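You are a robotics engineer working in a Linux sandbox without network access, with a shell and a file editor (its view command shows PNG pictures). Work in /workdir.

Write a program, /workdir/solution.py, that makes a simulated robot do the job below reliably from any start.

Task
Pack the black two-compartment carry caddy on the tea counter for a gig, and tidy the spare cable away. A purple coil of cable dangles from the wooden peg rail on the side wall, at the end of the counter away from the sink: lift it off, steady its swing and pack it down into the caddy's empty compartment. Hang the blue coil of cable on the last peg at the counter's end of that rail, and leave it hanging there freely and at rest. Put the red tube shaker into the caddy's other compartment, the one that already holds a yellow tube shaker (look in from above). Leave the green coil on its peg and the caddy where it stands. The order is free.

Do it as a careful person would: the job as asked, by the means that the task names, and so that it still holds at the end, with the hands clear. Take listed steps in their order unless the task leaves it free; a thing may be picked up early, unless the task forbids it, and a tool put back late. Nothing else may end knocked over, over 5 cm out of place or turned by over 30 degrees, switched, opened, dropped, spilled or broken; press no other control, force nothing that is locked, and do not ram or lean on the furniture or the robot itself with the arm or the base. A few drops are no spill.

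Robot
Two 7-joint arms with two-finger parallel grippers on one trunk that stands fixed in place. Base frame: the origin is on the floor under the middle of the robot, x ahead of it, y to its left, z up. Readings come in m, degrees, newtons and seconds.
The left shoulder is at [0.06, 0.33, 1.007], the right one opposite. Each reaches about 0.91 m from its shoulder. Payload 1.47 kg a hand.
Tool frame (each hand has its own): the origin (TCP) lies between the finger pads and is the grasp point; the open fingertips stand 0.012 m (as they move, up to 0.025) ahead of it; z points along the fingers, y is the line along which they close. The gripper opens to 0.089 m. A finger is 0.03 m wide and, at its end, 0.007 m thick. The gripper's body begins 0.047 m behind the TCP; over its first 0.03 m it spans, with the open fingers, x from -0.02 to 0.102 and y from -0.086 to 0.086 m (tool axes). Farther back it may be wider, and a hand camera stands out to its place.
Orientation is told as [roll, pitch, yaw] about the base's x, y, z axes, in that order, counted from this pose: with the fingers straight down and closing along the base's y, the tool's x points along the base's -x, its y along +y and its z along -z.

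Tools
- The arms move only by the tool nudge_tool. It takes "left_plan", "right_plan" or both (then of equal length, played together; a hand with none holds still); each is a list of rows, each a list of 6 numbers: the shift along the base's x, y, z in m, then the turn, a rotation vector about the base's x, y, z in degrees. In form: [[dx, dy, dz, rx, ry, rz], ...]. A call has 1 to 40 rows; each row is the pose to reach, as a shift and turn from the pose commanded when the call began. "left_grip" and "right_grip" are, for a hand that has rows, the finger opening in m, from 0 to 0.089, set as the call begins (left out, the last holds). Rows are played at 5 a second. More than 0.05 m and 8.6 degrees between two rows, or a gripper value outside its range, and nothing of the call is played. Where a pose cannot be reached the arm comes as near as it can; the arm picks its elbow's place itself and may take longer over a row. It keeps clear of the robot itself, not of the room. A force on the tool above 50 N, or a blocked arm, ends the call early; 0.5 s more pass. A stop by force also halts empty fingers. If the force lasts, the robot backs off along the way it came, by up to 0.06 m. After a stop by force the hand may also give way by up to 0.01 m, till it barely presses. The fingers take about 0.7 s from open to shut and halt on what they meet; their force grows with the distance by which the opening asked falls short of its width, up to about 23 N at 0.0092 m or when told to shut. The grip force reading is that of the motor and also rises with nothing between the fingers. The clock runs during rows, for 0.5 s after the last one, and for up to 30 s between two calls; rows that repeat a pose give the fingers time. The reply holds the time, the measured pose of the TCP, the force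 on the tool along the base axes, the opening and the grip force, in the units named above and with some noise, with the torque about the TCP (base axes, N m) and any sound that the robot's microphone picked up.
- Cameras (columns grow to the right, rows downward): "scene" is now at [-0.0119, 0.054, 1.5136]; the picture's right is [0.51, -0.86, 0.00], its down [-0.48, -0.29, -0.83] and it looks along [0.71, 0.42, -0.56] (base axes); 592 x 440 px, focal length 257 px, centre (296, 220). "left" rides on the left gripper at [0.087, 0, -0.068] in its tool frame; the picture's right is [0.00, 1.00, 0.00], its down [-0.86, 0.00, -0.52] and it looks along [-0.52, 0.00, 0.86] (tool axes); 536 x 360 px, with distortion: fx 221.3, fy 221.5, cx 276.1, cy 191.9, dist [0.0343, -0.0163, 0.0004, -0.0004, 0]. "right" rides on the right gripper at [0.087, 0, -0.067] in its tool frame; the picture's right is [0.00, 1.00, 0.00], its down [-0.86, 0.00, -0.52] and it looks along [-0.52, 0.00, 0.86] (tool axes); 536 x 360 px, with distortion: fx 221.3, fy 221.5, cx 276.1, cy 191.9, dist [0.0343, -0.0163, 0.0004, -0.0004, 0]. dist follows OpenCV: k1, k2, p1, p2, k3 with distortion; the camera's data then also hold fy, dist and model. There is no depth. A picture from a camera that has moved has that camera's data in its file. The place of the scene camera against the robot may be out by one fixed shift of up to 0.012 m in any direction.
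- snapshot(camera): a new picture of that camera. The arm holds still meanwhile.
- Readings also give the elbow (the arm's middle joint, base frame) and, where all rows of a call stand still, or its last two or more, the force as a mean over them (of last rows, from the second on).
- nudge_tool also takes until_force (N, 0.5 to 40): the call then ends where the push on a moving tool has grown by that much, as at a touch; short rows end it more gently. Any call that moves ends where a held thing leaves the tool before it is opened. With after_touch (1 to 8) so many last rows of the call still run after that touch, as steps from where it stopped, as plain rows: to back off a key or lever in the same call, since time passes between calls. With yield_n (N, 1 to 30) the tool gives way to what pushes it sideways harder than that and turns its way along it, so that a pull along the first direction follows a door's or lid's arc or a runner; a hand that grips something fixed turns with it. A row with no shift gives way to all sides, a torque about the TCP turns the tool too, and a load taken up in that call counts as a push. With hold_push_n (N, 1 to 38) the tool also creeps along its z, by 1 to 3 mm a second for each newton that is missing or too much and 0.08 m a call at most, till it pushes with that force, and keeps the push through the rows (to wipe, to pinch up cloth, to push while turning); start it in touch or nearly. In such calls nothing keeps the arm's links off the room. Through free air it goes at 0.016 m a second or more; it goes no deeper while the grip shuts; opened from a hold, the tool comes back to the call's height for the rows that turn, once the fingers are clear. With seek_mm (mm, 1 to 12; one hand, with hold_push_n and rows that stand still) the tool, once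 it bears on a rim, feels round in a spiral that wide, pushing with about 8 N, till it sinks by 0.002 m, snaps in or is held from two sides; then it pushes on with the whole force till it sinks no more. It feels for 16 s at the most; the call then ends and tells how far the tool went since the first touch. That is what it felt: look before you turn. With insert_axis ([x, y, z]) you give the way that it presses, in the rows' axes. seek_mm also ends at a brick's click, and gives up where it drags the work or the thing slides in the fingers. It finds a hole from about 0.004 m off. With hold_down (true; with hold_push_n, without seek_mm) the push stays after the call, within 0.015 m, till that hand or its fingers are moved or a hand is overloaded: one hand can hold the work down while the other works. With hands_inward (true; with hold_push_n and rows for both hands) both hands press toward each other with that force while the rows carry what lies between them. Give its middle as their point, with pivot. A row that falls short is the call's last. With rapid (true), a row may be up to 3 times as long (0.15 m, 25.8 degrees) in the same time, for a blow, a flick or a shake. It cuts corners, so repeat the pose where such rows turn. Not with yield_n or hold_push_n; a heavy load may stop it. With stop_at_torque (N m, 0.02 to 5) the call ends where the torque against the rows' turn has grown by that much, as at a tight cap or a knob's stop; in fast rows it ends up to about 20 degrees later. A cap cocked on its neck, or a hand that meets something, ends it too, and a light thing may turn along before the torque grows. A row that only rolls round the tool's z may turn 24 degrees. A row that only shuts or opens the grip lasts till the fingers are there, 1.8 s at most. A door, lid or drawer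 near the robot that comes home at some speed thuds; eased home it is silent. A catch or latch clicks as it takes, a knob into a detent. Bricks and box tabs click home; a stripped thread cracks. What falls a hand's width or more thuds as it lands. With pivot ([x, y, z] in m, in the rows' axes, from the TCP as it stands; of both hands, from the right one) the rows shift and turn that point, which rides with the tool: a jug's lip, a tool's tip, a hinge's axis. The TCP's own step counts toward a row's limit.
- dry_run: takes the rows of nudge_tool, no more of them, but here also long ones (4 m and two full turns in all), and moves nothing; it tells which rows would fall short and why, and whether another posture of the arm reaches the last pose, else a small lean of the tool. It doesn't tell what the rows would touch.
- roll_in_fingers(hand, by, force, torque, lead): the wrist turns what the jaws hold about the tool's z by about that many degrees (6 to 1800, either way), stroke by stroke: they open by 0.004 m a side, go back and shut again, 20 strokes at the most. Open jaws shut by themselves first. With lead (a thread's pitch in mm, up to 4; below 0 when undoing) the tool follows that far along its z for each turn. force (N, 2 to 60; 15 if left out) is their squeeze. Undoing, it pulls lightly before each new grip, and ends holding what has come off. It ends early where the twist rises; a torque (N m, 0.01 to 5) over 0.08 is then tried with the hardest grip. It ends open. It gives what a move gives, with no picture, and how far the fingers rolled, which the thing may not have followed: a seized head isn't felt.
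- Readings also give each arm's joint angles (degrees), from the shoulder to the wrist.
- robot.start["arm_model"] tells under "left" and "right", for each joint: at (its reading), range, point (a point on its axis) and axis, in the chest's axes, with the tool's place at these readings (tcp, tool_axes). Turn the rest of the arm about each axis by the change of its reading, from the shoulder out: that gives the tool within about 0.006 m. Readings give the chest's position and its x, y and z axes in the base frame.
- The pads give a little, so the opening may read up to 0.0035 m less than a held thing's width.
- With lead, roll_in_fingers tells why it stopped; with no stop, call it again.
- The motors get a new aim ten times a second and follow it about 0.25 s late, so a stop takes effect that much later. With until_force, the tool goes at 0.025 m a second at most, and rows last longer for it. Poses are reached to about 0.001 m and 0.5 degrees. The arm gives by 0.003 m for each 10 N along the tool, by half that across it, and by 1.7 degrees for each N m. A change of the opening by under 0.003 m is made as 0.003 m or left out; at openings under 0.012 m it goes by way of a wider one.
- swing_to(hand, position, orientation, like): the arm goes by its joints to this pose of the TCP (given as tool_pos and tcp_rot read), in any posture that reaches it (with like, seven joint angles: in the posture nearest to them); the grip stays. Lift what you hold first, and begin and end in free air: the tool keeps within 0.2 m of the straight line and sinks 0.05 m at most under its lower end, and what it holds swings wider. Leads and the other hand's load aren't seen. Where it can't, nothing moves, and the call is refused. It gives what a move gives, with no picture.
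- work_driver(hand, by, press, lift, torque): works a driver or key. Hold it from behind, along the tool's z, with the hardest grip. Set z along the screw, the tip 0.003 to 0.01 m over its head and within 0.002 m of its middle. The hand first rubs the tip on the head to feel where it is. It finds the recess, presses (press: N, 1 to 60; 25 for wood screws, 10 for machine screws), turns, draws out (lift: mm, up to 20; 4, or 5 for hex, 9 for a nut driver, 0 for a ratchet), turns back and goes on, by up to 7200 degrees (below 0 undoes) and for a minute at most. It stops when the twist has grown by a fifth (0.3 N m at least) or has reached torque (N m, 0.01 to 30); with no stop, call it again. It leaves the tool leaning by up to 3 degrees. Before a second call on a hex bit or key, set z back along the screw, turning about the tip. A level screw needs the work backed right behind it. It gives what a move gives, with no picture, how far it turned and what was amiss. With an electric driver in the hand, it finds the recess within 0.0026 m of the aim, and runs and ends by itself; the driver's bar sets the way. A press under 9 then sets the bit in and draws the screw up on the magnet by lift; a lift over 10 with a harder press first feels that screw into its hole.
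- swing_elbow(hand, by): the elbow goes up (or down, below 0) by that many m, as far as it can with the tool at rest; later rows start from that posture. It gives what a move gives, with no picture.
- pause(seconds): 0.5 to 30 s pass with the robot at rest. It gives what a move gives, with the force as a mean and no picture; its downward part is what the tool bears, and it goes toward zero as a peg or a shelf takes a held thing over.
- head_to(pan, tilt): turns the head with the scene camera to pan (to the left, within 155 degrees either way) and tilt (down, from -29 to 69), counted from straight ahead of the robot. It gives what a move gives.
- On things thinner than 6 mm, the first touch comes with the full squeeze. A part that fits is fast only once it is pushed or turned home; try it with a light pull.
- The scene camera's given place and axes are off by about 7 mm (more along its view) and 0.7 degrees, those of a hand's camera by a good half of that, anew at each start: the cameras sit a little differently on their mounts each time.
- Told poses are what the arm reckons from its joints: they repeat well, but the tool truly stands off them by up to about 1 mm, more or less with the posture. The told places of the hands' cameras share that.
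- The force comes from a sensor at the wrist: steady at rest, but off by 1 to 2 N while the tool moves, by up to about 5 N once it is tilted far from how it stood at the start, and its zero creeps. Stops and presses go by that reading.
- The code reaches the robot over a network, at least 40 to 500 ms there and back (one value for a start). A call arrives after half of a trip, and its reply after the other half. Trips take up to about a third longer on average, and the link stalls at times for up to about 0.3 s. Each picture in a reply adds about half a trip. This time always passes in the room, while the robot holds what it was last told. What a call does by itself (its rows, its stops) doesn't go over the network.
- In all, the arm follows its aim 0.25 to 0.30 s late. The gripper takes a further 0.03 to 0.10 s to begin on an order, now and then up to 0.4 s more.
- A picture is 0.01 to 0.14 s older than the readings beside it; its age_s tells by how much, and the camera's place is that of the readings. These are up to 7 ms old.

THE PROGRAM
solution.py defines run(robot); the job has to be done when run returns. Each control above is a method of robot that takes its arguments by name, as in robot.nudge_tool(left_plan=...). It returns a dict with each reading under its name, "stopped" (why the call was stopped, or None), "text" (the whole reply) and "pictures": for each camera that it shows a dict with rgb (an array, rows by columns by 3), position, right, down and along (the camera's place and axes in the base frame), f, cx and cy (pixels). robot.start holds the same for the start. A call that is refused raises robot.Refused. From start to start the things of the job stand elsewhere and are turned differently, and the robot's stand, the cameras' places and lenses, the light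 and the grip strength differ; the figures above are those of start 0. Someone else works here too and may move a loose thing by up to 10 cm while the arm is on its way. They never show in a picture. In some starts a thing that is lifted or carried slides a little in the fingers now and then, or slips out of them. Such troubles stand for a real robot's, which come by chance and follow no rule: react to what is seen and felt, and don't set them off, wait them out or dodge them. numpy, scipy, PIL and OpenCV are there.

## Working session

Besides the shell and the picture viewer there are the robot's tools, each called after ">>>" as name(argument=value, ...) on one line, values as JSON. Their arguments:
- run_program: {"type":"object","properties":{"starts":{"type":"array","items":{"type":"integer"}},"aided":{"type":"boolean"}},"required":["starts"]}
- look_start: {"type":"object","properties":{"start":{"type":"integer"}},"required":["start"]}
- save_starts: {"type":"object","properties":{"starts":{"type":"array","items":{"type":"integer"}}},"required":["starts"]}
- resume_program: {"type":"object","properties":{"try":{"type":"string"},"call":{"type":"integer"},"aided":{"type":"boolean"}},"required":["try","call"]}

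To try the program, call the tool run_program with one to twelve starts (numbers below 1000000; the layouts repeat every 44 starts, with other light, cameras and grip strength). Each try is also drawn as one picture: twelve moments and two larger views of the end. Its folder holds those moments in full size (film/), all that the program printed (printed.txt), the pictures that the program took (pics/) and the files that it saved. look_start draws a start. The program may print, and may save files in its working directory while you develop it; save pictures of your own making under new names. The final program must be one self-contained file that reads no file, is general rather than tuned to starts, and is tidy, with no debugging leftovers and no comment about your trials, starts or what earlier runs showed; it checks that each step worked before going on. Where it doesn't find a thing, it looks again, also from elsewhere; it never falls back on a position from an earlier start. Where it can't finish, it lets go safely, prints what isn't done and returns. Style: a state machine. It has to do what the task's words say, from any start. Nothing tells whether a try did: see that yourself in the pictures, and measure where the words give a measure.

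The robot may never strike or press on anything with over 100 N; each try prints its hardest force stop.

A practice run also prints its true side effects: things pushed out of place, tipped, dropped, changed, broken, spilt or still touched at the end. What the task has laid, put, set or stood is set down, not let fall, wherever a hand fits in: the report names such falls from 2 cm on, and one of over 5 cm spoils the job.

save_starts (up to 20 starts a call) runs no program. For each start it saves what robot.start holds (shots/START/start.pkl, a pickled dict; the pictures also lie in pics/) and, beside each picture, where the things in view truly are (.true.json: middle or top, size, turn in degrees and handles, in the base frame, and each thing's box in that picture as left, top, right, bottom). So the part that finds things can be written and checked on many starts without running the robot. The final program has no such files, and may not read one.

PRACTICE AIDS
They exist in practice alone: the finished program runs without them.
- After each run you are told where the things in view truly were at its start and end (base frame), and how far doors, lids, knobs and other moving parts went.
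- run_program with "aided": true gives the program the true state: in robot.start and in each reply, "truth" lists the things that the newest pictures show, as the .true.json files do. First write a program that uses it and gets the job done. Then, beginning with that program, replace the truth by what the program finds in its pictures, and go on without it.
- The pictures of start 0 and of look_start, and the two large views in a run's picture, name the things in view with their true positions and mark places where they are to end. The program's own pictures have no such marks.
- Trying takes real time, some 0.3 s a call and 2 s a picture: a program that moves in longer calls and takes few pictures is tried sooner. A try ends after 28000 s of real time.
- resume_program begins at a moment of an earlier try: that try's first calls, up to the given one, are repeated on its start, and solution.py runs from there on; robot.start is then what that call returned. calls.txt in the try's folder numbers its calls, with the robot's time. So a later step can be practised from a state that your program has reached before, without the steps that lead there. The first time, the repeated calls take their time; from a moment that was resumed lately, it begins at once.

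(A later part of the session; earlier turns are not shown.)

```bash
cd /workdir/dev; cat p1_kin.py p2_plan.py
```

```text
from functools import partial

import cv2
import numpy as np
from scipy import ndimage, optimize
from scipy.spatial.transform import Rotation

X, Y, Z = np.eye(3)
TOOL_DOWN = np.diag([-1.0, 1.0, -1.0])


# ---------------------------------------------------------------- geometry

def unit(v):
    v = np.asarray(v, float)
    return v / np.maximum(np.linalg.norm(v, axis=-1, keepdims=True), 1e-12)


def turn(axis, degrees):
    """Rotation matrix (or a stack of them) about one axis."""
    x, y, z = unit(axis)
    k = np.array([[0, -z, y], [z, 0, -x], [-y, x, 0]])
    a = np.radians(np.asarray(degrees, float))[..., None, None]
    return np.eye(3) + np.sin(a) * k + (1 - np.cos(a)) * (k @ k)


def pose(position=(0, 0, 0), rotation=np.eye(3)):
    t = np.eye(4)
    t[:3, :3], t[:3, 3] = rotation, position
    return t


def frame(z, x):
    """Axes with the given z, and with x as near to the given one as can be."""
    z = unit(z)
    x = unit(np.asarray(x, float) - z * np.dot(x, z))
    return np.column_stack([x, np.cross(z, x), z])


def shifted(t, by):
    return pose(t[:3, 3] + by, t[:3, :3])


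def apply(t, points):
    return np.asarray(points, float) @ t[:3, :3].T + t[:3, 3]


def difference(a, b):
    """Shift and rotation vector (degrees) that lead from pose a to pose b."""
    return b[:3, 3] - a[:3, 3], Rotation.from_matrix(b[:3, :3] @ a[:3, :3].T).as_rotvec(degrees=True)


def varied(base, changes):
    """Poses that are shifted and turned (degrees) from a base pose, in its own axes."""
    out = np.tile(np.eye(4), (len(changes), 1, 1))
    out[:, :3, 3], out[:, :3, :3] = changes[:, :3], Rotation.from_rotvec(changes[:, 3:], degrees=True).as_matrix()
    return base @ out


def between(a, b, step, angle):
    """Poses on the straight way from a (left out) to b."""
    shift, spin = difference(a, b)
    n = int(max(1, np.ceil(np.linalg.norm(shift) / step), np.ceil(np.linalg.norm(spin) / angle)))
    return [pose(a[:3, 3] + shift * s, Rotation.from_rotvec(spin * s, degrees=True).as_matrix() @ a[:3, :3])
            for s in np.arange(1, n + 1) / n]


def wrap(degrees):
    return (degrees + 180.0) % 360.0 - 180.0


# -------------------------------------------------------------- kinematics

class Arm:
    """Forward and inverse kinematics of one arm, from the robot's own arm model."""

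    def __init__(self, name, model, chest):
        self.name = name
        self.limits = np.array(model["range"], float)
        points, axes = np.array(model["point"], float), unit(model["axis"])
        tool = pose(model["tcp"], Rotation.from_matrix(np.array(model["tool_axes"]).T).as_matrix())
        for i, reading in enumerate(model["at"]):
            r = turn(axes[i], -reading)
            back = pose(points[i] - r @ points[i], r)
            points[i + 1:], axes[i + 1:] = apply(back, points[i + 1:]), axes[i + 1:] @ r.T
            tool = back @ tool
        self.mount = chest @ pose(points[1])
        self.axes = np.round(axes)
        self.points = (points - points[1]) * [1, 0, 1]
        self.tool = pose((tool[:3, 3] - points[1]) * [1, 0, 1], tool[:3, :3])
        self.side = self.axes[0, 2]
        self.bumps = []             # postures in which the arm was blocked

    @property
    def shoulder(self):
        return self.mount[:3, 3]

    def links(self, q):
        """Poses of the seven links and of the tool, for a stack of postures."""
        q = np.atleast_2d(q)
        out = np.empty((len(q), 8, 4, 4))
        t = self.mount
        step = np.tile(np.eye(4), (len(q), 1, 1))
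        for i in range(7):
            r = turn(self.axes[i], q[:, i])
            step[:, :3, :3], step[:, :3, 3] = r, self.points[i] - r @ self.points[i]
            t = out[:, i] = t @ step
        out[:, 7] = t @ self.tool
        return out

    def tool_at(self, q):
        return self.links(q)[0, 7]

    def elbow(self, links):
        return links[:, 3, :3, :3] @ self.points[3] + links[:, 3, :3, 3]

    def jacobian(self, links):
        axes = np.einsum("nkij,kj->nki", links[:, :7, :3, :3], self.axes)
        points = np.einsum("nkij,kj->nki", links[:, :7, :3, :3], self.points) + links[:, :7, :3, 3]
        arms = links[:, 7:, :3, 3] - points
        return np.concatenate([np.cross(axes, arms), axes], axis=2).transpose(0, 2, 1)

    def slack(self, q):
        """Degrees that are left to the nearest joint limit."""
        return np.minimum(q - self.limits[:, 0], self.limits[:, 1] - q).min(axis=-1)

    def lameness(self, q):
        """Degrees to the nearest posture in which some small move of the tool takes a large one of the joints."""
        shoulder, wrist = (np.hypot(q[:, bend], 0.5 * (np.abs(q[:, roll]) - 90)) for bend, roll in ((1, 2), (5, 4)))
        return np.minimum(np.minimum(shoulder, wrist), np.hypot(q[:, 1], q[:, 5]))

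    def reserve(self, targets, elbow):
        """How much farther than these tool poses the arm reaches with its elbow at this angle."""
        span = np.linalg.norm(self.points[3] + turn(self.axes[3], elbow) @ (self.points[5] - self.points[3]))
        wrist = (self.points[5] - self.tool[:3, 3]) @ self.tool[:3, :3]
        shoulder = np.einsum("...ji,...j->...i", targets[..., :3, :3], self.shoulder - targets[..., :3, 3])
        return span - np.hypot(np.linalg.norm(shoulder[..., :2], axis=-1) - np.linalg.norm(wrist[:2]), shoulder[..., 2] - wrist[2])

    def postures(self, targets, spacing=8.0):
        """All postures for a stack of tool poses, the last joint being sampled; and whose they are."""
        targets = np.linalg.inv(self.mount) @ np.reshape(targets, (-1, 4, 4))
        rolls = np.arange(-168.0, 169.0, spacing)
        owner, q7 = np.repeat(np.arange(len(targets)), len(rolls)), np.tile(rolls, len(targets))
        r6 = targets[owner, :3, :3] @ self.tool[:3, :3].T @ turn(self.axes[6], -q7)
        wrist = targets[owner, :3, 3] + r6 @ (self.points[5] - self.tool[:3, 3])
        upper, fore = self.points[3], self.points[5] - self.points[3]
        span = np.linalg.norm(wrist, axis=1)
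        a, b = upper @ fore, upper @ np.cross(self.axes[3], fore)
        cosine = (span ** 2 - upper @ upper - fore @ fore) / (2 * np.hypot(a, b))
        ok = np.abs(cosine) < 1
        owner, q7, r6, wrist, cosine = owner[ok], q7[ok], r6[ok], wrist[ok], cosine[ok]
        found = []
        for bend in (1, -1):
            q4 = np.degrees(np.arctan2(b, a) + bend * np.arccos(cosine)) % 360
            r4 = turn(self.axes[3], q4)
            u0, u = unit(upper + r4 @ fore), unit(wrist)
            v0, axis5, axis6 = np.cross(Y, u0), r4 @ self.axes[4], r6 @ self.axes[5]
            along = np.sum(axis6 * u, axis=1)
            across = axis6 - along[:, None] * u
            lean = -np.sum(axis5 * u0, axis=1) * along / (np.sum(axis5 * v0, axis=1) * np.linalg.norm(across, axis=1) + 1e-12)
            for swivel in (1, -1):
                sine = swivel * np.sqrt(np.maximum(1 - lean ** 2, 0))
                v = lean[:, None] * unit(across) + sine[:, None] * np.cross(u, unit(across))
                r3 = np.stack([u, v, np.cross(u, v)], axis=2) @ np.stack([u0, v0, np.cross(u0, v0)], axis=1)
                r56 = (r3 @ r4).transpose(0, 2, 1) @ r6
                q5 = np.degrees(np.arctan2(-r56[:, 0, 1], r56[:, 1, 1])) * self.axes[4, 2]
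                q6 = np.degrees(np.arctan2(-r56[:, 2, 0], r56[:, 2, 2])) * self.axes[5, 1]
                for s in (1, -1):
                    q1 = np.degrees(np.arctan2(s * r3[:, 1, 2], s * r3[:, 0, 2])) * self.axes[0, 2]
                    q2 = np.degrees(s * np.arccos(np.clip(r3[:, 2, 2], -1, 1))) * self.axes[1, 1]
                    q3 = np.degrees(np.arctan2(s * r3[:, 2, 1], -s * r3[:, 2, 0])) * self.axes[2, 2]
                    q = np.column_stack([q1, q2, q3, q4, q5, q6, q7])
                    ok = (np.abs(lean) < 1) & (self.slack(q) > 6)
                    found.append((q[ok], owner[ok]))
        return np.concatenate([f[0] for f in found]), np.concatenate([f[1] for f in found])

    def follow(self, q, targets, tries=5):
        """The postures nearest to q that reach the target poses, and what is missing (m)."""
        q = np.array(np.atleast_2d(q), float)
        targets = np.broadcast_to(targets, (len(q), 4, 4))
        for attempt in range(tries + 1):
            links = self.links(q)
            spin = Rotation.from_matrix(targets[:, :3, :3] @ links[:, 7, :3, :3].transpose(0, 2, 1)).as_rotvec()
            error = np.hstack([targets[:, :3, 3] - links[:, 7, :3, 3], 0.3 * spin])
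            missing = np.linalg.norm(error, axis=1)
            if attempt == tries or missing.max() < 2e-4:
                return q, missing
            j = self.jacobian(links) * np.array([1, 1, 1, 0.3, 0.3, 0.3])[:, None]
            jt = j.transpose(0, 2, 1)
            q += np.clip(np.degrees(jt @ np.linalg.solve(j @ jt + 1e-4 * np.eye(6), error[..., None]))[..., 0], -12, 12)


# --------------------------------------------------------------- clearance

# Balls that wrap the right arm (link, x, y, z, radius) with all joints at zero; the left one mirrors it.
ARM_BALLS = np.array([
    [0, 0, 0, -0.2, 0.06], [0, 0, 0, -0.1, 0.06], [0, 0, 0, 0, 0.06],
    [1, 0, 0.068, 0, 0.058], [1, 0, 0.063, 0.055, 0.061], [1, 0, 0.064, 0.104, 0.059], [1, 0, 0.004, 0.112, 0.057],
    [2, 0, 0, 0.18, 0.05], [2, 0.006, 0.009, 0.232, 0.053], [2, 0.02, 0.021, 0.272, 0.052], [2, 0.045, 0.022, 0.294, 0.051],
    [3, 0.05, -0.018, 0.293, 0.048], [3, 0.051, -0.069, 0.294, 0.051], [3, 0.016, -0.062, 0.332, 0.058],
    [3, -0.018, -0.057, 0.373, 0.057], [3, -0.026, -0.008, 0.368, 0.055], [3, -0.024, 0, 0.432, 0.052],
    [4, -0.025, 0, 0.494, 0.048], [4, -0.025, -0.036, 0.543, 0.047], [4, -0.025, -0.052, 0.588, 0.044],
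    [4, -0.025, -0.052, 0.634, 0.045],
    [5, -0.03, 0.016, 0.636, 0.051], [5, -0.093, 0, 0.634, 0.049], [5, -0.067, 0.008, 0.661, 0.048], [5, -0.099, 0, 0.686, 0.046]])
MOVING, UPPER_ARM, FOREARM, WRIST = slice(3, None), slice(11), slice(15, 19), slice(19, None)
MAX_OPENING = 0.089
STRETCHED = 33.0            # the elbow's angle below which the arm is too near to straight
ARM_ROOM = 0.015            # least distance from the arm's links to anything, on the way
ARM_SQUEEZE = 0.005         # the same where the fingers work, if there is no better way
ARM_COMFORT = 0.05
HAND_ROOM = 0.018           # least distance from the hand and its load to anything, on the way


def fingertip(opening):
    """How far the fingertips stand ahead of the grasp point."""
    return 0.012 + 0.013 * (1 - (opening / MAX_OPENING) ** 2)


def hand_balls(opening, tips=True):
    """Balls (x, y, z, radius) that wrap the gripper and its camera, in the tool's frame."""
    tip, half = fingertip(opening), opening / 2
    balls = [[0, 0, -0.16, 0.04], [0.087, 0, -0.078, 0.022], [0.055, 0, -0.1, 0.014],
             [-0.036, 0, -0.097, 0.024], [0, 0, -0.067, 0.021]]
    for s in (1, -1):
        balls += [[0, s * 0.044, -0.16, 0.014], [0, s * 0.017, -0.125, 0.036], [0, s * 0.024, -0.095, 0.029],
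                  [0, s * 0.032, -0.067, 0.021], [0, s * (half + 0.029), tip - 0.074, 0.015],
                  [0, s * (half + 0.014), tip - 0.052, 0.015]]
        balls += [[x, s * (half + 0.004), tip - back, 0.007]
                  for x in (-0.009, 0.009) for back in ((0.006, 0.02, 0.034) if tips else (0.034,))]
    return np.array(balls)


def carried(tools, balls):
    """Centres of balls that ride on a stack of poses."""
    return balls[:, :3] @ tools[:, :3, :3].transpose(0, 2, 1) + tools[:, None, :3, 3]


def box(place, low, high, rounding=0.0):
    """An obstacle: the box between two corners in the frame place, with rounded upright edges."""
    low, high = np.array(low, float), np.array(high, float)
    return place @ pose((low + high) / 2), (high - low) / 2, rounding


class Obstacles:
    """Boxes and balls to keep clear of; all of them count as smaller by the leeway."""

    def __init__(self, boxes, balls=(), leeway=0.0):
        self.boxes, self.leeway = boxes, leeway
        self.balls = np.array(balls, np.float32).reshape(-1, 4)

    def gap(self, centres, radii, enough=0.08):
        """Least free distance of each set of balls; centres is sets x balls x 3."""
        if not len(centres):
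            return np.zeros(0)
        points = np.ascontiguousarray(centres.reshape(-1, 3).T, np.float32)
        low, high = points.min(axis=1), points.max(axis=1)
        reach = enough + radii.max()
        distance = np.full(points.shape[1], reach, np.float32)
        for place, half, rounding in self.boxes:
            extent = np.abs(place[:3, :3]) @ half + reach
            if (place[:3, 3] - extent > high).any() or (place[:3, 3] + extent < low).any():
                continue
            inward = place[:3, :3].T
            d = np.abs(inward.astype(np.float32) @ points - (inward @ place[:3, 3:]).astype(np.float32))
            d -= (half - [rounding, rounding, 0]).astype(np.float32)[:, None]
            a, b = np.maximum(d[0], 0), np.maximum(d[1], 0)
            side = np.sqrt(a * a + b * b) + np.minimum(np.maximum(d[0], d[1]), 0) - np.float32(rounding)
            a, b = np.maximum(side, 0), np.maximum(d[2], 0)
            np.minimum(distance, np.sqrt(a * a + b * b) + np.minimum(np.maximum(side, d[2]), 0), out=distance)
        for ball in self.balls:
            if (ball[:3] - ball[3] - reach < high).all() and (ball[:3] + ball[3] + reach > low).all():
                d = points - ball[:3, None]
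                np.minimum(distance, np.sqrt(d[0] * d[0] + d[1] * d[1] + d[2] * d[2]) - ball[3], out=distance)
        return np.minimum((distance.reshape(len(centres), -1) - radii).min(axis=1) + self.leeway, enough)

    def gap_along(self, ways, balls):
        """Least free distance of balls that ride along each way (a stack of equally many poses)."""
        if not len(ways):
            return np.zeros(0)
        tools = np.concatenate([ways[:, :1]] + [blend(ways[:, i], ways[:, i + 1], 0.015, 6)
                                                for i in range(ways.shape[1] - 1)], axis=1)
        return self.gap(carried(tools.reshape(-1, 4, 4), balls), balls[:, 3]).reshape(len(ways), -1).min(axis=1)


def blend(starts, ends, step, angle):
    """Equally many poses on each of the straight ways from starts (left out) to ends."""
    shift = ends[:, :3, 3] - starts[:, :3, 3]
    spin = Rotation.from_matrix(ends[:, :3, :3] @ starts[:, :3, :3].transpose(0, 2, 1)).as_rotvec()
    n = int(np.ceil(max(np.linalg.norm(shift, axis=1).max() / step,
                        np.degrees(np.linalg.norm(spin, axis=1).max()) / angle, 1)))
    share = (np.arange(1, n + 1) / n)[None, :, None]
    out = np.tile(np.eye(4), (len(starts), n, 1, 1))
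    turns = Rotation.from_rotvec((spin[:, None] * share).reshape(-1, 3)).as_matrix().reshape(len(starts), n, 3, 3)
    out[:, :, :3, :3] = turns @ starts[:, None, :3, :3]
    out[:, :, :3, 3] = starts[:, None, :3, 3] + shift[:, None] * share
    return out


def arm_centres(arm, links):
    own = links[:, ARM_BALLS[:, 0].astype(int)]
< truncated lines 301-318 >
...afterwards.
    """

    def __init__(self, parts, work=0, most=120):
        ways, costs = (np.concatenate(column) for column in zip(*parts))
        best = np.argsort(costs)[:min(most, np.isfinite(costs).sum())]
        self.ways, self.costs, self.work, self.sequel = ways[best], costs[best], work, ()

    def shun(self, failures):
        """Raises the cost of the ways whose fingers work at or near one of these tool poses."""
        for failure in failures:
            off = self.ways[:, self.work] - failure
            for point, reach in (([0, 0, 0, 1], 0.014), ([0, 0, -0.1, 1], 0.025)):
                self.costs += 1.2 * np.exp(-np.sum((off @ point) ** 2, axis=1) / reach ** 2)
        return self

    def cost(self, which, q, ease):
        """What these ways cost when they are begun in these postures."""
        onward = np.linalg.norm(q[:, None] - self.sequel, axis=2).min(axis=1) / 120 if len(self.sequel) else 0
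        return self.costs[which] + discomfort(ease) + onward


class Route:
    """Steps (tool poses, and rises of the elbow), the posture at their end, and the least ease and gap on the way."""

    def __init__(self, q, steps=(), length=0.0, ease=1.0, gap=1.0):
        self.q, self.steps, self.length, self.ease, self.gap, self.uses = q, steps, length, ease, gap, 0
        self.cost = length + 0.7 * discomfort(ease) + 0.5 * discomfort(gap)

    def then(self, step, q, length, ease, gap):
        return Route(q, (*self.steps, step), self.length + length, min(self.ease, ease), min(self.gap, gap))


class Planner:
    """Finds moves of one arm that keep clear of the room.

    The robot follows a straight move of the tool with the least motion of its joints, and it can swing
    its elbow up or down in between. Both are played through here before they are asked for.
    """

    def __init__(self, arm, obstacles, hand, thorough=False):
        self.arm, self.obstacles, self.hand, self.thorough = arm, obstacles, hand, thorough
        self.random = np.random.default_rng(0)

    def scatter(self, poses, costs, spread, copies):
        """Poses and their costs; for a thorough search also copies that are off by up to the spread, in their own axes."""
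        which = np.repeat(np.arange(len(poses)), copies * self.thorough)
        changes = np.random.default_rng(0).uniform(-1, 1, (len(which), 6))
        costs = np.broadcast_to(costs, len(poses))
        return (np.concatenate([poses, varied(poses[which], changes * spread)]),
                np.concatenate([costs, costs[which] + np.mean(changes ** 2, axis=1)]))

    def gaps(self, ways, balls):
        """Least free distance of balls that ride along each way; below zero also where the way is out of reach."""
        gap = np.where(self.arm.reserve(ways, STRETCHED).min(axis=1) > 0.002, 1.0, -1.0)
        for part in [ways[:, i:i + 1] for i in range(ways.shape[1])] + [ways] * (ways.shape[1] > 1):
            gap[gap > 0] = np.minimum(gap[gap > 0], self.obstacles.gap_along(part[gap > 0], balls))
        return gap

    def ease(self, links, q):
        """How freely the arm stands, in m: the least of its distances and of its joints' reserves."""
        centres, radii = arm_centres(self.arm, links), ARM_BALLS[:, 4]
        ease = np.minimum(self.obstacles.gap(centres[:, MOVING], radii[MOVING]), 0.003 * (self.arm.slack(q) - 3))
        ease = np.minimum(ease, np.minimum(ARM_ROOM + 0.002 * (q[:, 3] - STRETCHED), 0.004 * self.arm.lameness(q)))
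        for bump in self.arm.bumps:
            ease = np.minimum(ease, 0.001 * np.linalg.norm((q - bump)[:, :5], axis=1))
        coarse = self.hand[self.hand[:, 3] > 0.01]
        upper, fore, wrist = ((centres[:, part], radii[part]) for part in (UPPER_ARM, FOREARM, WRIST))
        hand = carried(links[:, 7], coarse), coarse[:, 3]
        return np.min([ease, apart(upper, wrist) - 0.008, apart(upper, hand) - 0.008, apart(fore, hand)], axis=0)

    def glide(self, q, ends, with_hand):
        """Plays straight moves through: the postures at their ends, the arm's ease and the hand's gap."""
        tools = blend(self.arm.links(q)[:, 7], ends, 0.03, 6)
        trail, lost = [], np.zeros(len(q), bool)
        for i in range(tools.shape[1]):
            after, missing = self.arm.follow(q, tools[:, i], 2)
            lost |= (missing > 0.002) | (np.abs(after - q).max(axis=1) > 16)
            q = after
            trail.append(q)
        ease, gap = np.full(len(q), -1.0), np.full(len(q), 1.0)
        trail = np.stack(trail, axis=1)
        lost |= (self.arm.slack(trail).min(axis=1) < 6) | (trail[:, :, 3].min(axis=1) < STRETCHED - 3)
        if not lost.all():
            trail = trail[~lost].reshape(-1, 7)
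            links = self.arm.links(trail)
            ease[~lost] = self.ease(links, trail).reshape(-1, tools.shape[1]).min(axis=1)
            if with_hand:
                gaps = self.obstacles.gap(carried(links[:, 7], self.hand), self.hand[:, 3])
                gap[~lost] = gaps.reshape(-1, tools.shape[1]).min(axis=1)
        return q, ease, gap

    def swivel(self, q, wanted):
        """Plays a swing of the elbow towards the wanted postures through: postures, rise and ease."""
        first, links = q, self.arm.links(q)
        tools, heights = links[:, 7], self.arm.elbow(links)[:, 2]
        ease, going, sense = np.full(len(q), 1.0), np.ones(len(q), bool), None
        for _ in range(16):
            free = np.linalg.svd(self.arm.jacobian(links))[2][:, -1]
            due = np.sum(free * (wanted - q), axis=1)
            after = self.arm.follow(q + 6 * np.sign(due)[:, None] * free, tools, 1)[0]
            next_links = self.arm.links(after)
            rise = self.arm.elbow(next_links)[:, 2] - self.arm.elbow(links)[:, 2]
            sense = np.sign(rise) if sense is None else sense
            going &= (np.abs(due) > 5) & (rise * sense > 0.002) & (self.arm.slack(after) > 8)
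            if not going.any():
                break
            q = np.where(going[:, None], after, q)
            links = np.where(going[:, None, None, None], next_links, links)
            ease[going] = np.minimum(ease[going], self.ease(links[going], q[going]))
        rise = self.arm.elbow(links)[:, 2] - heights
        worth = np.abs(rise) > 0.012
        return np.where(worth[:, None], q, first), np.where(worth, rise, 0), np.where(worth, ease, 1.0)

    def through(self, q, ways):
        """The arm's ease along each way, begun in posture q at its first pose."""
        ease = self.ease(self.arm.links(q), q)
        for i in range(1, ways.shape[1]):
            q, part, _ = self.glide(q, ways[:, i], False)
            ease = np.minimum(ease, part)
        return ease

    def entries(self, choices, most=60):
        """Postures from which the arm can run through the ways: postures, whose they are, and their costs."""
        ways = choices.ways
        q, owner = self.arm.postures(ways[:, 0])
        keep = q[:, 3] > STRETCHED
        q, owner = q[keep], owner[keep]
        for i in range(1, ways.shape[1]):
            keep = np.isin(owner, self.arm.postures(ways[:, i], 12.0)[1])
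            q, owner = q[keep], owner[keep]
        if len(q):
            ease = self.ease(self.arm.links(q), q)
            rank = choices.cost(owner, q, ease) + 0.5 * self.random.random(len(q))
            keep = [i for i in np.argsort(rank) if ease[i] > ARM_ROOM][:most]
            q, owner = q[keep], owner[keep]
        if not len(q):
            return q, owner, np.zeros(0)
        ease = self.through(q, ways[owner])
        keep = ease > ARM_SQUEEZE
        return q[keep], owner[keep], choices.cost(owner, q, ease)[keep]

    def price(self, choices, most=60):
        """The cost of the best way that the arm can take at all."""
        return min(self.entries(choices, most)[2], default=np.inf) if len(choices.costs) else np.inf

    def step_over(self, q0, choices):
        """A route of one short step, if some way begins close by and is nearly as good as any."""
        here, ways = self.arm.tool_at(q0), choices.ways
        far = np.array([np.linalg.norm(shift) + np.linalg.norm(spin) / 300
                        for shift, spin in (difference(here, way[0]) for way in ways)])
        near = np.flatnonzero(far < 0.09)
        if not len(near):
            return None
        q, ease, gap = self.glide(np.tile(q0, (len(near), 1)), ways[near, 0], True)
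        ease = np.minimum(ease, self.through(q, ways[near]))
        cost = np.where((ease > 0.8 * ARM_SQUEEZE) & (gap > 0.005), choices.cost(near, q, ease) + 8 * far[near], np.inf)
        which = near[np.argmin(cost)]
        return ([ways[which, 0]], which) if cost.min() < min(self.price(choices), 20) + 1.2 else None

    def route(self, q0, choices, rounds=45, width=60):
        """Steps that lead from posture q0 to the start of one of the ways, and which way that is.

        A tree of routes grows towards the postures in which the ways can be begun, and strays more from round to round.
        """
        short = self.step_over(q0, choices)
        if short:
            return short
        goals, owner, price = self.entries(choices, 500)
        if not len(goals):
            return None
        needs, random = self.needs(q0, 1, 0.002), self.random
        price = price + np.linalg.norm(goals - q0, axis=1) / 200
        tree, best = [Route(q0)], (np.inf, None, None)
        tree += filter(None, self.swing(tree * 12, q0 + random.normal(0, 40, (12, 7)), needs))
        for attempt in range(rounds):
            pick = np.argmin(price - random.gumbel(0, 0.15 + 0.02 * attempt, (width, len(goals))), axis=1)
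            left = np.linalg.norm(np.array([route.q for route in tree]) - goals[pick, None], axis=2) / 100
            promise = left + [0.6 * route.cost + 0.015 * route.uses for route in tree] - random.gumbel(0, 0.1, left.shape)
            parents = [tree[i] for i in np.argmin(promise, axis=1)]
            last = random.random(width) < (0.5 if attempt else 0.2)
            wanted, ends = self.aims(parents, goals[pick], choices.ways[owner[pick], 0], last, min(0.5 + 0.1 * attempt, 2))
            grown = self.extend(parents, ends, needs)
            alive = [i for i, route in enumerate(grown) if route]
            if not alive:
                continue
            grown = [grown[i] for i in alive]
            grown += self.swing(grown, wanted[alive], needs)
            tree += filter(None, grown)
            arrived = [(route, owner[pick[i]]) for route, i in zip(grown, 2 * alive) if route and last[i]]
            if arrived:
                q, which = np.array([route.q for route, _ in arrived]), np.array([way for _, way in arrived])
                ease = self.through(q, choices.ways[which])
                costs = np.where(ease > ARM_SQUEEZE, choices.cost(which, q, ease) + [route.cost for route, _ in arrived], np.inf)
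                i = np.argmin(costs)
                best = min(best, (costs[i], arrived[i][0].steps, which[i]), key=lambda found: found[0])
            if best[0] < price.min() + 0.4 + 0.1 * attempt or (best[1] and attempt >= 16):
                break
        return best[1] and (list(best[1]), best[2])

    def aims(self, routes, goals, starts, last, spread):
        """For each route, a posture and a tool pose to go on to: the goal's if it is the last step, else ones on the way."""
        q, n = np.array([route.q for route in routes]), len(routes)
        share, scale = self.random.uniform(0.2, 0.7, (n, 1)), spread * self.random.random((n, 1))
        wanted = q + (goals - q) * share + scale * self.random.normal(0, 25, q.shape)
        here, ends = self.arm.links(q)[:, 7, :3, 3], self.arm.links(wanted)[:, 7]
        line = here + (starts[:, :3, 3] - here) * share
        ends[:, :3, 3] = (line + self.random.random((n, 1)) ** 2 * (ends[:, :3, 3] - line)
                          + scale * self.random.normal(0.04 * Z, 0.1, line.shape))
        return np.where(last[:, None], goals, wanted), np.where(last[:, None, None], starts, ends)

    def extend(self, routes, ends, needs):
        """The routes with a straight move added; None for those that don't keep clear."""
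        q = np.array([route.q for route in routes])
        after, ease, gap = self.glide(q, ends, True)
        lengths = (np.linalg.norm(ends[:, :3, 3] - self.arm.links(q)[:, 7, :3, 3], axis=1)
                   + np.linalg.norm(after - q, axis=1) / 400 + 0.05)
        for route in routes:
            route.uses += 1
        return [route.then(ends[i], after[i], lengths[i], ease[i], gap[i]) if ease[i] > needs[0] and gap[i] > needs[1] else None
                for i, route in enumerate(routes)]

    def swing(self, routes, wanted, needs):
        """The routes with a swing of the elbow added; None for those where it is of no use or doesn't keep clear."""
        q, rise, ease = self.swivel(np.array([route.q for route in routes]), wanted)
        return [route.then(float(rise[i]), q[i], 0.12, ease[i], 1.0) if rise[i] and ease[i] > needs[0] else None
                for i, route in enumerate(routes)]

    def needs(self, q, share, leeway):
        """The ease and the gap that a move from this posture has to keep: the usual ones, or nearly what it has now."""
        links = self.arm.links(q)
        gap = self.obstacles.gap(carried(links[:, 7], self.hand), self.hand[:, 3])[0]
        return min(share * ARM_ROOM, self.ease(links, q[None])[0] - leeway), min(share * HAND_ROOM, gap - leeway)

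    def escape(self, q0):
        """The end of a short straight move that takes the hand out of a tight place, or None."""
        here, count = self.arm.tool_at(q0), 160
        spins = Rotation.from_rotvec(self.random.normal(0, 8, (count, 3)) * self.random.random((count, 1)), degrees=True)
        shifts = 0.08 * unit(unit(Z - here[:3, 2]) + self.random.normal(0, 0.6, (count, 3)))
        ends = np.array([pose(here[:3, 3] + shift, spin @ here[:3, :3]) for shift, spin in zip(shifts, spins.as_matrix())])
        _, ease, gap = self.glide(np.tile(q0, (count, 1)), ends, True)
        need_ease, need_gap = self.needs(q0, 1, 0.003)
        room = self.obstacles.gap(carried(ends, self.hand), self.hand[:, 3]) + gap + np.minimum(ease, 0.03)
        ok = (ease > need_ease) & (gap > need_gap)
        return ends[np.argmax(np.where(ok, room, -1))] if ok.any() else None

    def holds(self, q, steps, way):
        """Whether the tool steps of a route, up to the next swing of the elbow, keep clear from posture q."""
        (need_ease, need_gap), q = self.needs(q, 0.7, 0.004), q[None]
        for step in steps:
            if isinstance(step, float):
                return True
            q, ease, gap = self.glide(q, step[None], True)
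            if ease[0] < need_ease or gap[0] < need_gap:
                return False
        return self.through(q, way[None])[0] > 0.6 * ARM_SQUEEZE


def discomfort(distance):
    return 1.5 * (1 - np.clip(distance / ARM_COMFORT, 0, 1)) ** 2 + 2 * (1 - np.clip(distance / ARM_ROOM, 0, 1))
```

```bash
cd /workdir/dev; sed -n 105,132p p2_plan.py; cat p3_world.py
```

```text
    out[:, :, :3, 3] = starts[:, None, :3, 3] + shift[:, None] * share
    return out


def arm_centres(arm, links):
    own = links[:, ARM_BALLS[:, 0].astype(int)]
    return np.einsum("nkij,kj->nki", own[..., :3, :3], ARM_BALLS[:, 1:4] * [1, arm.side, 1]) + own[..., :3, 3]


def apart(some, others):
    """Least free distance between two groups of balls, each given as sets of centres and as radii."""
    least = np.full(len(some[0]), np.inf)
    for centres, radius in zip(some[0].transpose(1, 0, 2), some[1]):
        least = np.minimum(least, (np.linalg.norm(others[0] - centres[:, None], axis=2) - others[1]).min(axis=1) - radius)
    return least


# ---------------------------------------------------------------- planning

class Choices:
    """The cheapest of some ways, from parts of ways and their costs.

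    A way is a short row of tool poses that begins in free air, leads to where the fingers work (pose number work),
    and leaves again. The sequel holds postures that the arm has to get to afterwards.
    """

    def __init__(self, parts, work=0, most=120):
        ways, costs = (np.concatenate(column) for column in zip(*parts))


# ------------------------------------------------------ shapes of the things

# The room's frame lies on the floor under the last peg: x towards the counter's back, y towards the side wall.
COUNTER_TOP, COUNTER_THICK, COUNTER_FRONT, COUNTER_Y = 0.91, 0.038, 0.108, (-1.9, 0.059)
SINK_X, SINK_Y = (0.198, 0.7), (-1.334, -0.8)
BACK_WALL, SIDE_WALL, TILES_TOP = 0.74, 0.074, 1.315
RAIL_FACE, RAIL_X, RAIL_Z = 0.055, (-0.588, 0.128), (1.3, 1.425)
PEG_PITCH, PEG_RADIUS = 0.23, 0.01
PEG_ROOT, PEG_TIP = np.array([0, RAIL_FACE, 1.365]), np.array([0, -0.048, 1.383])
HUNG_HEIGHT = 1.3          # of the middle of a coil on a peg
SHELF_FRONT, SHELF_LOW = 0.55, 1.395

COILS = ("purple", "blue")
COIL_RADIUS, COIL_HALF_WIDTH, COIL_HALF_THICK = 0.086, 0.009, 0.011
COIL_WEIGHT = 2.3
COIL_MIDDLE = 0.083         # radius of the strands' middle line, without the plugs
SHAKER_RADIUS, SHAKER_HALF, SHAKER_CAP = 0.0235, 0.06, 0.003

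# The caddy's frame lies on the counter under its middle: y along the divider, x towards the yellow shaker.
CADDY_RIM, CADDY_FOOT = np.array([0.13, 0.18]), np.array([0.114, 0.164])
CADDY_HEIGHT, CADDY_FLOOR, CADDY_CORNER = 0.118, 0.004, 0.03
DIVIDER_HEIGHT, DIVIDER_FLAT = 0.21, 0.11

# The coffee machine's frame lies on the counter under its middle, and the kettle's under its axis.
KETTLE_PROFILE = ((0.072, 0.025), (0.062, 0.195))
MACHINE_BLOCKS = np.array([[[-0.07, -0.068, 0], [0.165, 0.068, 0.132]], [[-0.151, -0.068, 0.132], [0.165, 0.068, 0.225]]])


def machine_boxes(machine):
    """Body, head, drip tray, spout and pod lever."""
    return ([box(machine, *corners, 0.012) for corners in MACHINE_BLOCKS]
            + [box(machine, [-0.165, -0.062, 0], [0, 0.062, 0.045], 0.01), box(machine, [-0.135, -0.025, 0.1], [0, 0.025, 0.14]),
               box(machine, [-0.14, -0.07, 0.215], [0, 0.07, 0.245], 0.02)])


def kettle_boxes(kettle):
    """Base, lower and upper body, handle and spout, and the switch."""
    return ([box(kettle, [-r, -r, 0], [r, r, top], r) for r, top in ((0.09, 0.025), (0.079, 0.1), (0.072, 0.235))]
            + [box(kettle, [-0.016, -0.142, 0.03], [0.016, 0.09, 0.21]), box(kettle, [-0.11, -0.065, 0], [-0.06, -0.03, 0.048])])


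def furniture(room, counter):
    """The walls, the shelves and what stands by the sink, the rail with the green coil; and the counter, if asked."""
    boxes = [box(room, [-2, SIDE_WALL, 0], [1, 0.3, 2.5]),
             box(room, [BACK_WALL, -2.5, 0], [1, 0.3, 2.5]),
             box(room, [COUNTER_FRONT - 0.02, COUNTER_Y[0], 0], [BACK_WALL, SIDE_WALL, COUNTER_TOP - 0.06]),
             box(room, [SHELF_FRONT, COUNTER_Y[0], SHELF_LOW - 0.02], [BACK_WALL, SIDE_WALL, 2.2]),
             box(room, [0.53, COUNTER_Y[0], COUNTER_TOP], [BACK_WALL, SIDE_WALL, COUNTER_TOP + 0.12]),
             box(room, [0.35, COUNTER_Y[0], COUNTER_TOP], [BACK_WALL, -0.9, COUNTER_TOP + 0.4]),
             box(room, [0.28, SIDE_WALL - 0.025, 1.41], [0.55, SIDE_WALL, 1.8]),
             box(room, [RAIL_X[0], RAIL_FACE, RAIL_Z[0]], [RAIL_X[1], SIDE_WALL, RAIL_Z[1]]),
             box(room @ pose([-2 * PEG_PITCH, 0, 0]), [-0.105, 0.02, 1.19], [0.105, SIDE_WALL, 1.41])]
    for k, margin in enumerate((0, 0.006, 0.006)):
        place, radius = room @ pose(PEG_ROOT - k * PEG_PITCH * X, frame(PEG_TIP - PEG_ROOT, X)), PEG_RADIUS + margin
        boxes.append(box(place, [-radius, -radius, 0], [radius, radius, np.linalg.norm(PEG_TIP - PEG_ROOT) + margin], radius))
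    return boxes + [box(room, [COUNTER_FRONT, COUNTER_Y[0], 0], [BACK_WALL, SIDE_WALL, COUNTER_TOP])] * counter


def trunk(chest):
    return [box(chest, [-0.18, -0.47, -0.33], [0.19, 0.47, -0.265]),
            box(chest, [-0.125, -0.035, -0.3], [-0.055, 0.035, 0.5], 0.035),
            box(chest, [-0.17, -0.1, 0.42], [0.03, 0.1, 0.6], 0.1)]


def caddy_boxes(caddy):
    boxes = [box(caddy, [-0.004, -CADDY_RIM[1], 0], [0.004, CADDY_RIM[1], CADDY_HEIGHT]),
             box(caddy, [-0.005, -DIVIDER_FLAT, 0], [0.005, DIVIDER_FLAT, DIVIDER_HEIGHT])]
    for s in (1, -1):
        for out, along, k in ((s * X, Y, 0), (s * Y, X, 1)):
            rise = (CADDY_RIM[k] - CADDY_FOOT[k]) * out + CADDY_HEIGHT * Z
            wall = caddy @ pose((CADDY_FOOT[k] - 0.003) * out, frame(rise, along))
            half = CADDY_RIM[1 - k] - 0.008
            boxes.append(box(wall, [-half, -0.003, 0], [half, 0.003, np.linalg.norm(rise)]))
        slope = s * (DIVIDER_FLAT - CADDY_RIM[1]) * Y + (DIVIDER_HEIGHT - CADDY_HEIGHT) * Z
        edge = caddy @ pose(s * CADDY_RIM[1] * Y + CADDY_HEIGHT * Z, frame(slope, s * X))
        boxes.append(box(edge, [-0.005, -0.06, 0], [0.005, 0, np.linalg.norm(slope)]))
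    return boxes


def shaker_boxes(shaker):
    size = np.array([SHAKER_RADIUS, SHAKER_RADIUS, SHAKER_HALF])
    return [box(shaker, -size, size, SHAKER_RADIUS)]


def thing_balls(name, place):
    if name in COILS:
        return np.column_stack([apply(place, turn(Z, np.arange(0, 360, 15)) @ (COIL_RADIUS * X)), np.full(24, 0.014)])
    core = np.outer(np.linspace(-1, 1, 4) * (SHAKER_HALF - SHAKER_RADIUS), Z)
    edges = [turn(Z, degrees) @ [SHAKER_RADIUS - 0.008, 0, end * (SHAKER_HALF - 0.008)]
             for degrees in range(0, 360, 45) for end in (1, -1)]
    return np.column_stack([apply(place, [*core, *edges]), [SHAKER_RADIUS] * len(core) + [0.01] * len(edges)])


def underside(name, place):
    """How high the lowest point of a thing is."""
    upright = abs(place[2, 2])
    tilted = np.sqrt(max(1 - upright ** 2, 0))
    return place[2, 3] - (COIL_RADIUS * tilted + COIL_HALF_THICK if name in COILS else SHAKER_HALF * upright + SHAKER_RADIUS * tilted)


def leaning(foot, top, along):
    """A coil that stands in the caddy's empty compartment, its foot and its top so far from the divider."""
    up = np.array([foot - top, 0, np.sqrt((2 * COIL_RADIUS) ** 2 - (foot - top) ** 2)])
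    return pose(np.array([-foot, along, CADDY_FLOOR + COIL_HALF_THICK]) + up / 2, frame(np.cross(Y, up), up))


# ------------------------------------------------------- grasps and landings

# A grasp is the tool's pose in the frame of a thing. Coils and shakers are round, so any spin about their z will do.
COIL_OPENING, SHAKER_OPENING = 0.052, 0.068
COIL_RELEASE, SHAKER_RELEASE = 0.044, 0.056
COIL_SEATED = 0.0238        # the widest pinch in which the strands lie flat between the pads
SHAKER_HELD = (0.018, 0.018, 0.062)     # how far from its middle the grasp point may lie while the pads hold it well
SPINS = np.arange(0.0, 360.0, 15.0)
FACES = (np.eye(4), pose(rotation=turn(X, 180)))


def coil_grasp(tilt, flip, lead):
    """One finger inside the coil and one outside; the tips pass its middle plane by lead."""
    z = turn(X, -tilt) @ Z
    corner = fingertip(0.024) * z[2] + 0.015 * abs(z[1])
    return pose(COIL_RADIUS * X + (lead - corner) * Z, frame(z, flip * np.cross(X, z)))


def shaker_grasp(tilt, flip, depth, short):
    """The fingers on both sides of the shaker, so far under its top, and so far short of its axis."""
    z = turn(Y, -tilt) @ -Z
    return pose((SHAKER_HALF - depth) * Z - short * z, frame(z, flip * np.cross(Y, z)))


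def spun(things, grasp, angles=SPINS):
    spins = np.array([pose(rotation=r) @ grasp for r in turn(Z, angles)])
    return (np.reshape(things, (-1, 1, 4, 4)) @ spins).reshape(-1, 4, 4)


def moved(tools, by=(0, 0, 0), back=0.0):
    out = tools.copy()
    out[:, :3, 3] += np.asarray(by) - back * tools[:, :3, 2]
    return out


def tightness(gap, least, wanted=0.02):
    """What a free distance costs: nothing from wanted on, and endlessly much under the least."""
    return np.where(gap > least, 2.5 * (1 - np.clip(gap / wanted, 0, 1)) ** 2, np.inf)


def unhooking(planner, room, coil, grasp):
    """Ways to take a hanging coil: in along the fingers, out from under the rail, up off the peg and past its tip."""
    tools, out = spun(coil, grasp), -room[:3, 1]
    clear = (apply(room, PEG_TIP) - coil[:3, 3]) @ out + 0.05
    ways = np.stack([moved(tools, back=0.09), tools, moved(tools, 0.008 * Z + 0.014 * out),
                     moved(tools, 0.03 * Z + 0.025 * out), moved(tools, 0.055 * Z + clear * out)], axis=1)
    gap = planner.gaps(ways, hand_balls(COIL_OPENING, tips=False))
    tips = planner.gaps(ways, hand_balls(COIL_OPENING))
    height = (tools[:, 2, 3] - coil[2, 3]) / COIL_RADIUS
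    costs = tightness(gap, 0.006) + tightness(tips, 0, 0.012) + 0.5 * np.maximum(-height - 0.3, 0)
    return Choices([(ways, np.where(height < 0.8, costs, np.inf))], 1)


def lifting(planner, name, thing, grasp):
    """Ways to take a thing up from where it stands or lies; the counter's top isn't among the obstacles.

    A hand that comes at a slant to a lying shaker stays a little higher, so that its lower finger clears the counter.
    """
    coil = name in COILS
    tools = spun([thing @ face for face in FACES], grasp, SPINS if coil else np.arange(0, 360, 7.5))
    tools, extra = planner.scatter(tools, 0, (0.006, 0.004, 0.005, 0, 7, 0), 0 if coil else 20)
    hand, load = hand_balls(COIL_OPENING if coil else SHAKER_OPENING), thing_balls(name, np.linalg.inv(grasp))
    least, spare = (-0.001, 0.001) if coil else (0.003, 0.014 - np.linalg.norm(grasp[:2, 3]))
    sunk = np.maximum(COUNTER_TOP + least - (carried(tools, hand)[:, :, 2] - hand[:, 3]).min(axis=1), 0)
    use = (sunk < spare) & (tools[:, 2, 2] < 0.2)
    tools, extra = moved(tools[use], np.outer(sunk[use], Z)), (extra + 60 * sunk)[use]
    level, along, parts = tools[:, :3, 2] * [1, 1, 0], planner.obstacles.gap_along, []
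    for start, end in ((moved(tools, 0.015 * Z, back=0.08), moved(tools, 0.07 * Z - 0.03 * level)),
                       (moved(tools, 0.06 * Z, back=0.04), moved(tools, 0.07 * Z - 0.03 * level)),
                       (moved(tools, 0.1 * Z), moved(tools, 0.14 * Z - 0.03 * level)),
                       (moved(tools, 0.012 * Z, back=0.1), moved(tools, 0.025 * Z, back=0.1))):
        ways = np.stack([start, moved(tools, back=0.035), tools, moved(tools, 0.015 * Z), end], axis=1)
        gap = planner.gaps(ways, hand)
        ways, costs, gap = ways[gap > 0], extra[gap > 0] + 0.05 * len(parts), gap[gap > 0]
        gap = np.minimum(gap, along(ways[:, :1], hand) - HAND_ROOM + 0.002)
        free = along(ways[:, 3:], load) - np.minimum(along(ways[:, 2:3], load), 0.015)
        parts.append((ways, costs + tightness(gap, 0.003, 0.025) + tightness(free + 0.02, 0.012)))
    return Choices(parts, 2, 60)


def hanging(planner, room, grasp):
    """Ways to hang a held coil: over the peg's tip, down onto the peg, and back along the fingers."""
    seat = PEG_ROOT + 0.33 * (PEG_TIP - PEG_ROOT)
    coil = room @ pose([*seat[:2], HUNG_HEIGHT], frame(Y, Z))
    tools, out = spun(coil, grasp), -room[:3, 1]
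    ways = np.stack([moved(tools, 0.055 * Z + 0.12 * out), moved(tools, 0.03 * Z), tools, moved(tools, back=0.09)], axis=1)
    height = (tools[:, 2, 3] - coil[2, 3]) / COIL_RADIUS
    costs = tightness(planner.gaps(ways, hand_balls(COIL_OPENING)), 0.006) + 0.5 * np.maximum(-height, 0)
    return Choices([(ways, np.where(height < 0.8, costs, np.inf))], 2)


def packing(planner, caddy, grasp):
    """Ways to stand a held coil in the empty compartment, best leaning towards the divider as it will rest.

    The place a little above the floor is for where the hand doesn't fit in any deeper.
    """
    leans = ((0.083, 0.04, 0, 0), (0.078, 0.055, 0, 0.2), (0.04, 0.075, 0, 0.8), (0.034, 0.115, 0, 1),
             (0.05, 0.133, 0, 1.2), (0.06, 0.142, 0.012, 1.8))
    coils, costs = zip(*[(caddy @ shifted(leaning(foot, top, along), short * Z) @ face, cost + 4 * abs(along))
                         for foot, top, short, cost in leans for along in (0, 0.022, -0.022, 0.044, -0.044) for face in FACES])
    coils, costs = planner.scatter(np.array(coils), costs, (0.003, 0.012, 0.01, 12, 6, 7.5), 15)
    ring = thing_balls("purple", np.eye(4))
    fits = planner.obstacles.gap(carried(coils, ring), ring[:, 3]) > -0.004
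    tools, costs = spun(coils[fits], grasp), np.repeat(costs[fits], len(SPINS))
    low = 1 - (tools - tools @ np.linalg.inv(grasp))[:, 2, 3] / COIL_RADIUS
    tools, costs = tools[low < 0.88], (costs + 0.5 * low)[low < 0.88]
    ways = np.stack([moved(tools, 0.15 * Z), moved(tools, 0.03 * Z), tools, moved(tools, back=0.04), moved(tools, back=0.085)], axis=1)
    return Choices([(ways, costs + tightness(planner.gaps(ways, hand_balls(COIL_RELEASE)), 0.005))], 2)


def stowing(planner, places, costs, grasp):
    """Ways to stand a held shaker at one of the places in the caddy.

    An upright hand doesn't reach far when it is high, so the shaker may come in leaning towards the shoulder.
    """
    hand, load = hand_balls(SHAKER_RELEASE), thing_balls("red", np.linalg.inv(grasp))
    places, costs = planner.scatter(places, costs, (0.01, 0.01, 0, 9, 9, 7.5), 5)
    tools, costs = spun(places, grasp), np.repeat(costs, len(SPINS))
    low = np.stack([moved(tools, 0.03 * Z), tools], axis=1)
    gap = planner.gaps(low, hand)
    gap[gap > 0] = np.minimum(gap[gap > 0], planner.gaps(low[gap > 0, :1], load) + 0.005)
    first = Choices([(np.arange(len(tools)), costs + tightness(gap, 0.004))], most=40 + 80 * planner.thorough).ways
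    tools, costs, parts = tools[first], costs[first], []
    middles = (tools @ np.linalg.inv(grasp))[:, :3, 3]
    axes = np.cross(Z, unit((planner.arm.shoulder - middles) * [1, 1, 0]))
    for lean, swing in ((0, 0), (12, 0), (22, 0), (18, 40), (18, -40)):
        above = []
        for rise, share in ((COUNTER_TOP + CADDY_HEIGHT + SHAKER_HALF + 0.028 - middles[:, 2], 1), (np.full(len(tools), 0.08), 0.4)):
            tilt = Rotation.from_rotvec(share * lean * axes @ turn(Z, swing), degrees=True).as_matrix().reshape(-1, 3, 3)
            above.append(np.array([pose(middle + up * Z, r) @ pose(-middle) @ tool
                                   for middle, up, r, tool in zip(middles, rise, tilt, tools)]).reshape(-1, 4, 4))
        way_in = [*above, moved(tools, 0.03 * Z)]
        ways = np.stack([*way_in, tools, *way_in[::-1]], axis=1)
        gap = np.minimum(planner.gaps(ways[:, :4], hand), planner.gaps(ways[:, :3], load) + 0.005)
        parts.append((ways, costs + 0.008 * lean + tightness(gap, 0.004)))
    return Choices(parts, 3)


def setting(planner, name, places, costs, grasp):
    """Ways to set a held thing down at one of the places on the counter."""
    hand = hand_balls(COIL_RELEASE if name in COILS else SHAKER_RELEASE)
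    tools, costs = spun([place @ face for place in places for face in FACES], grasp), np.repeat(costs, len(FACES) * len(SPINS))
    clear = (carried(tools, hand)[:, :, 2] - hand[:, 3]).min(axis=1) > COUNTER_TOP - 0.006
    ways = np.stack([moved(tools, 0.07 * Z), moved(tools, 0.025 * Z), tools, moved(tools, 0.055 * Z, back=0.03)], axis=1)
    use = clear & (tools[:, 2, 2] < 0.2)
    return Choices([(ways[use], costs[use] + tightness(planner.gaps(ways[use], hand), 0.005))], 2)


def vantages(planner, camera, target, towards, across, distance):
    """Poses from which a hand's camera sees the target from about the given direction and distance."""
    random, count = np.random.default_rng(3), 400
    directions = unit(unit(towards) + random.normal(0, 0.25, (count, 3)))
    distances = distance * random.uniform(0.85, 1.2, count)
    rolls = random.choice([0, 180], count) + random.normal(0, 25, count)
    tools = np.array([pose(target + d * far, frame(-d, across) @ turn(Z, roll) @ turn(X, -10)) @ np.linalg.inv(camera)
                      for d, far, roll in zip(directions, distances, rolls)])[:, None]
    costs = 8 * (1 - directions @ unit(towards)) + np.abs(distances / distance - 1) + np.sin(np.radians(rolls)) ** 2
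    return Choices([(tools, costs + tightness(planner.gaps(tools, hand_balls(MAX_OPENING)), 0.03, 0.05))])


def parkings(planner, zone):
    """Poses for an idle hand: near its own shoulder, in free air, and far from where the work is."""
    random, count = np.random.default_rng(4), 300
    places = planner.arm.shoulder + random.uniform([0.1, -0.25, 0.05], [0.4, 0.25, 0.35], (count, 3))
    spins = Rotation.from_rotvec(random.normal(0, [15, 25, 30], (count, 3)), degrees=True).as_matrix()
    tools = np.array([pose(place, spin @ TOOL_DOWN) for place, spin in zip(places, spins)])[:, None]
    hand = hand_balls(MAX_OPENING)
    away = zone.gap(carried(tools[:, 0], hand), hand[:, 3], 0.2)
    return Choices([(tools, tightness(planner.gaps(tools, hand), 0.03, 0.05) + tightness(away, -1, 0.2))])
```

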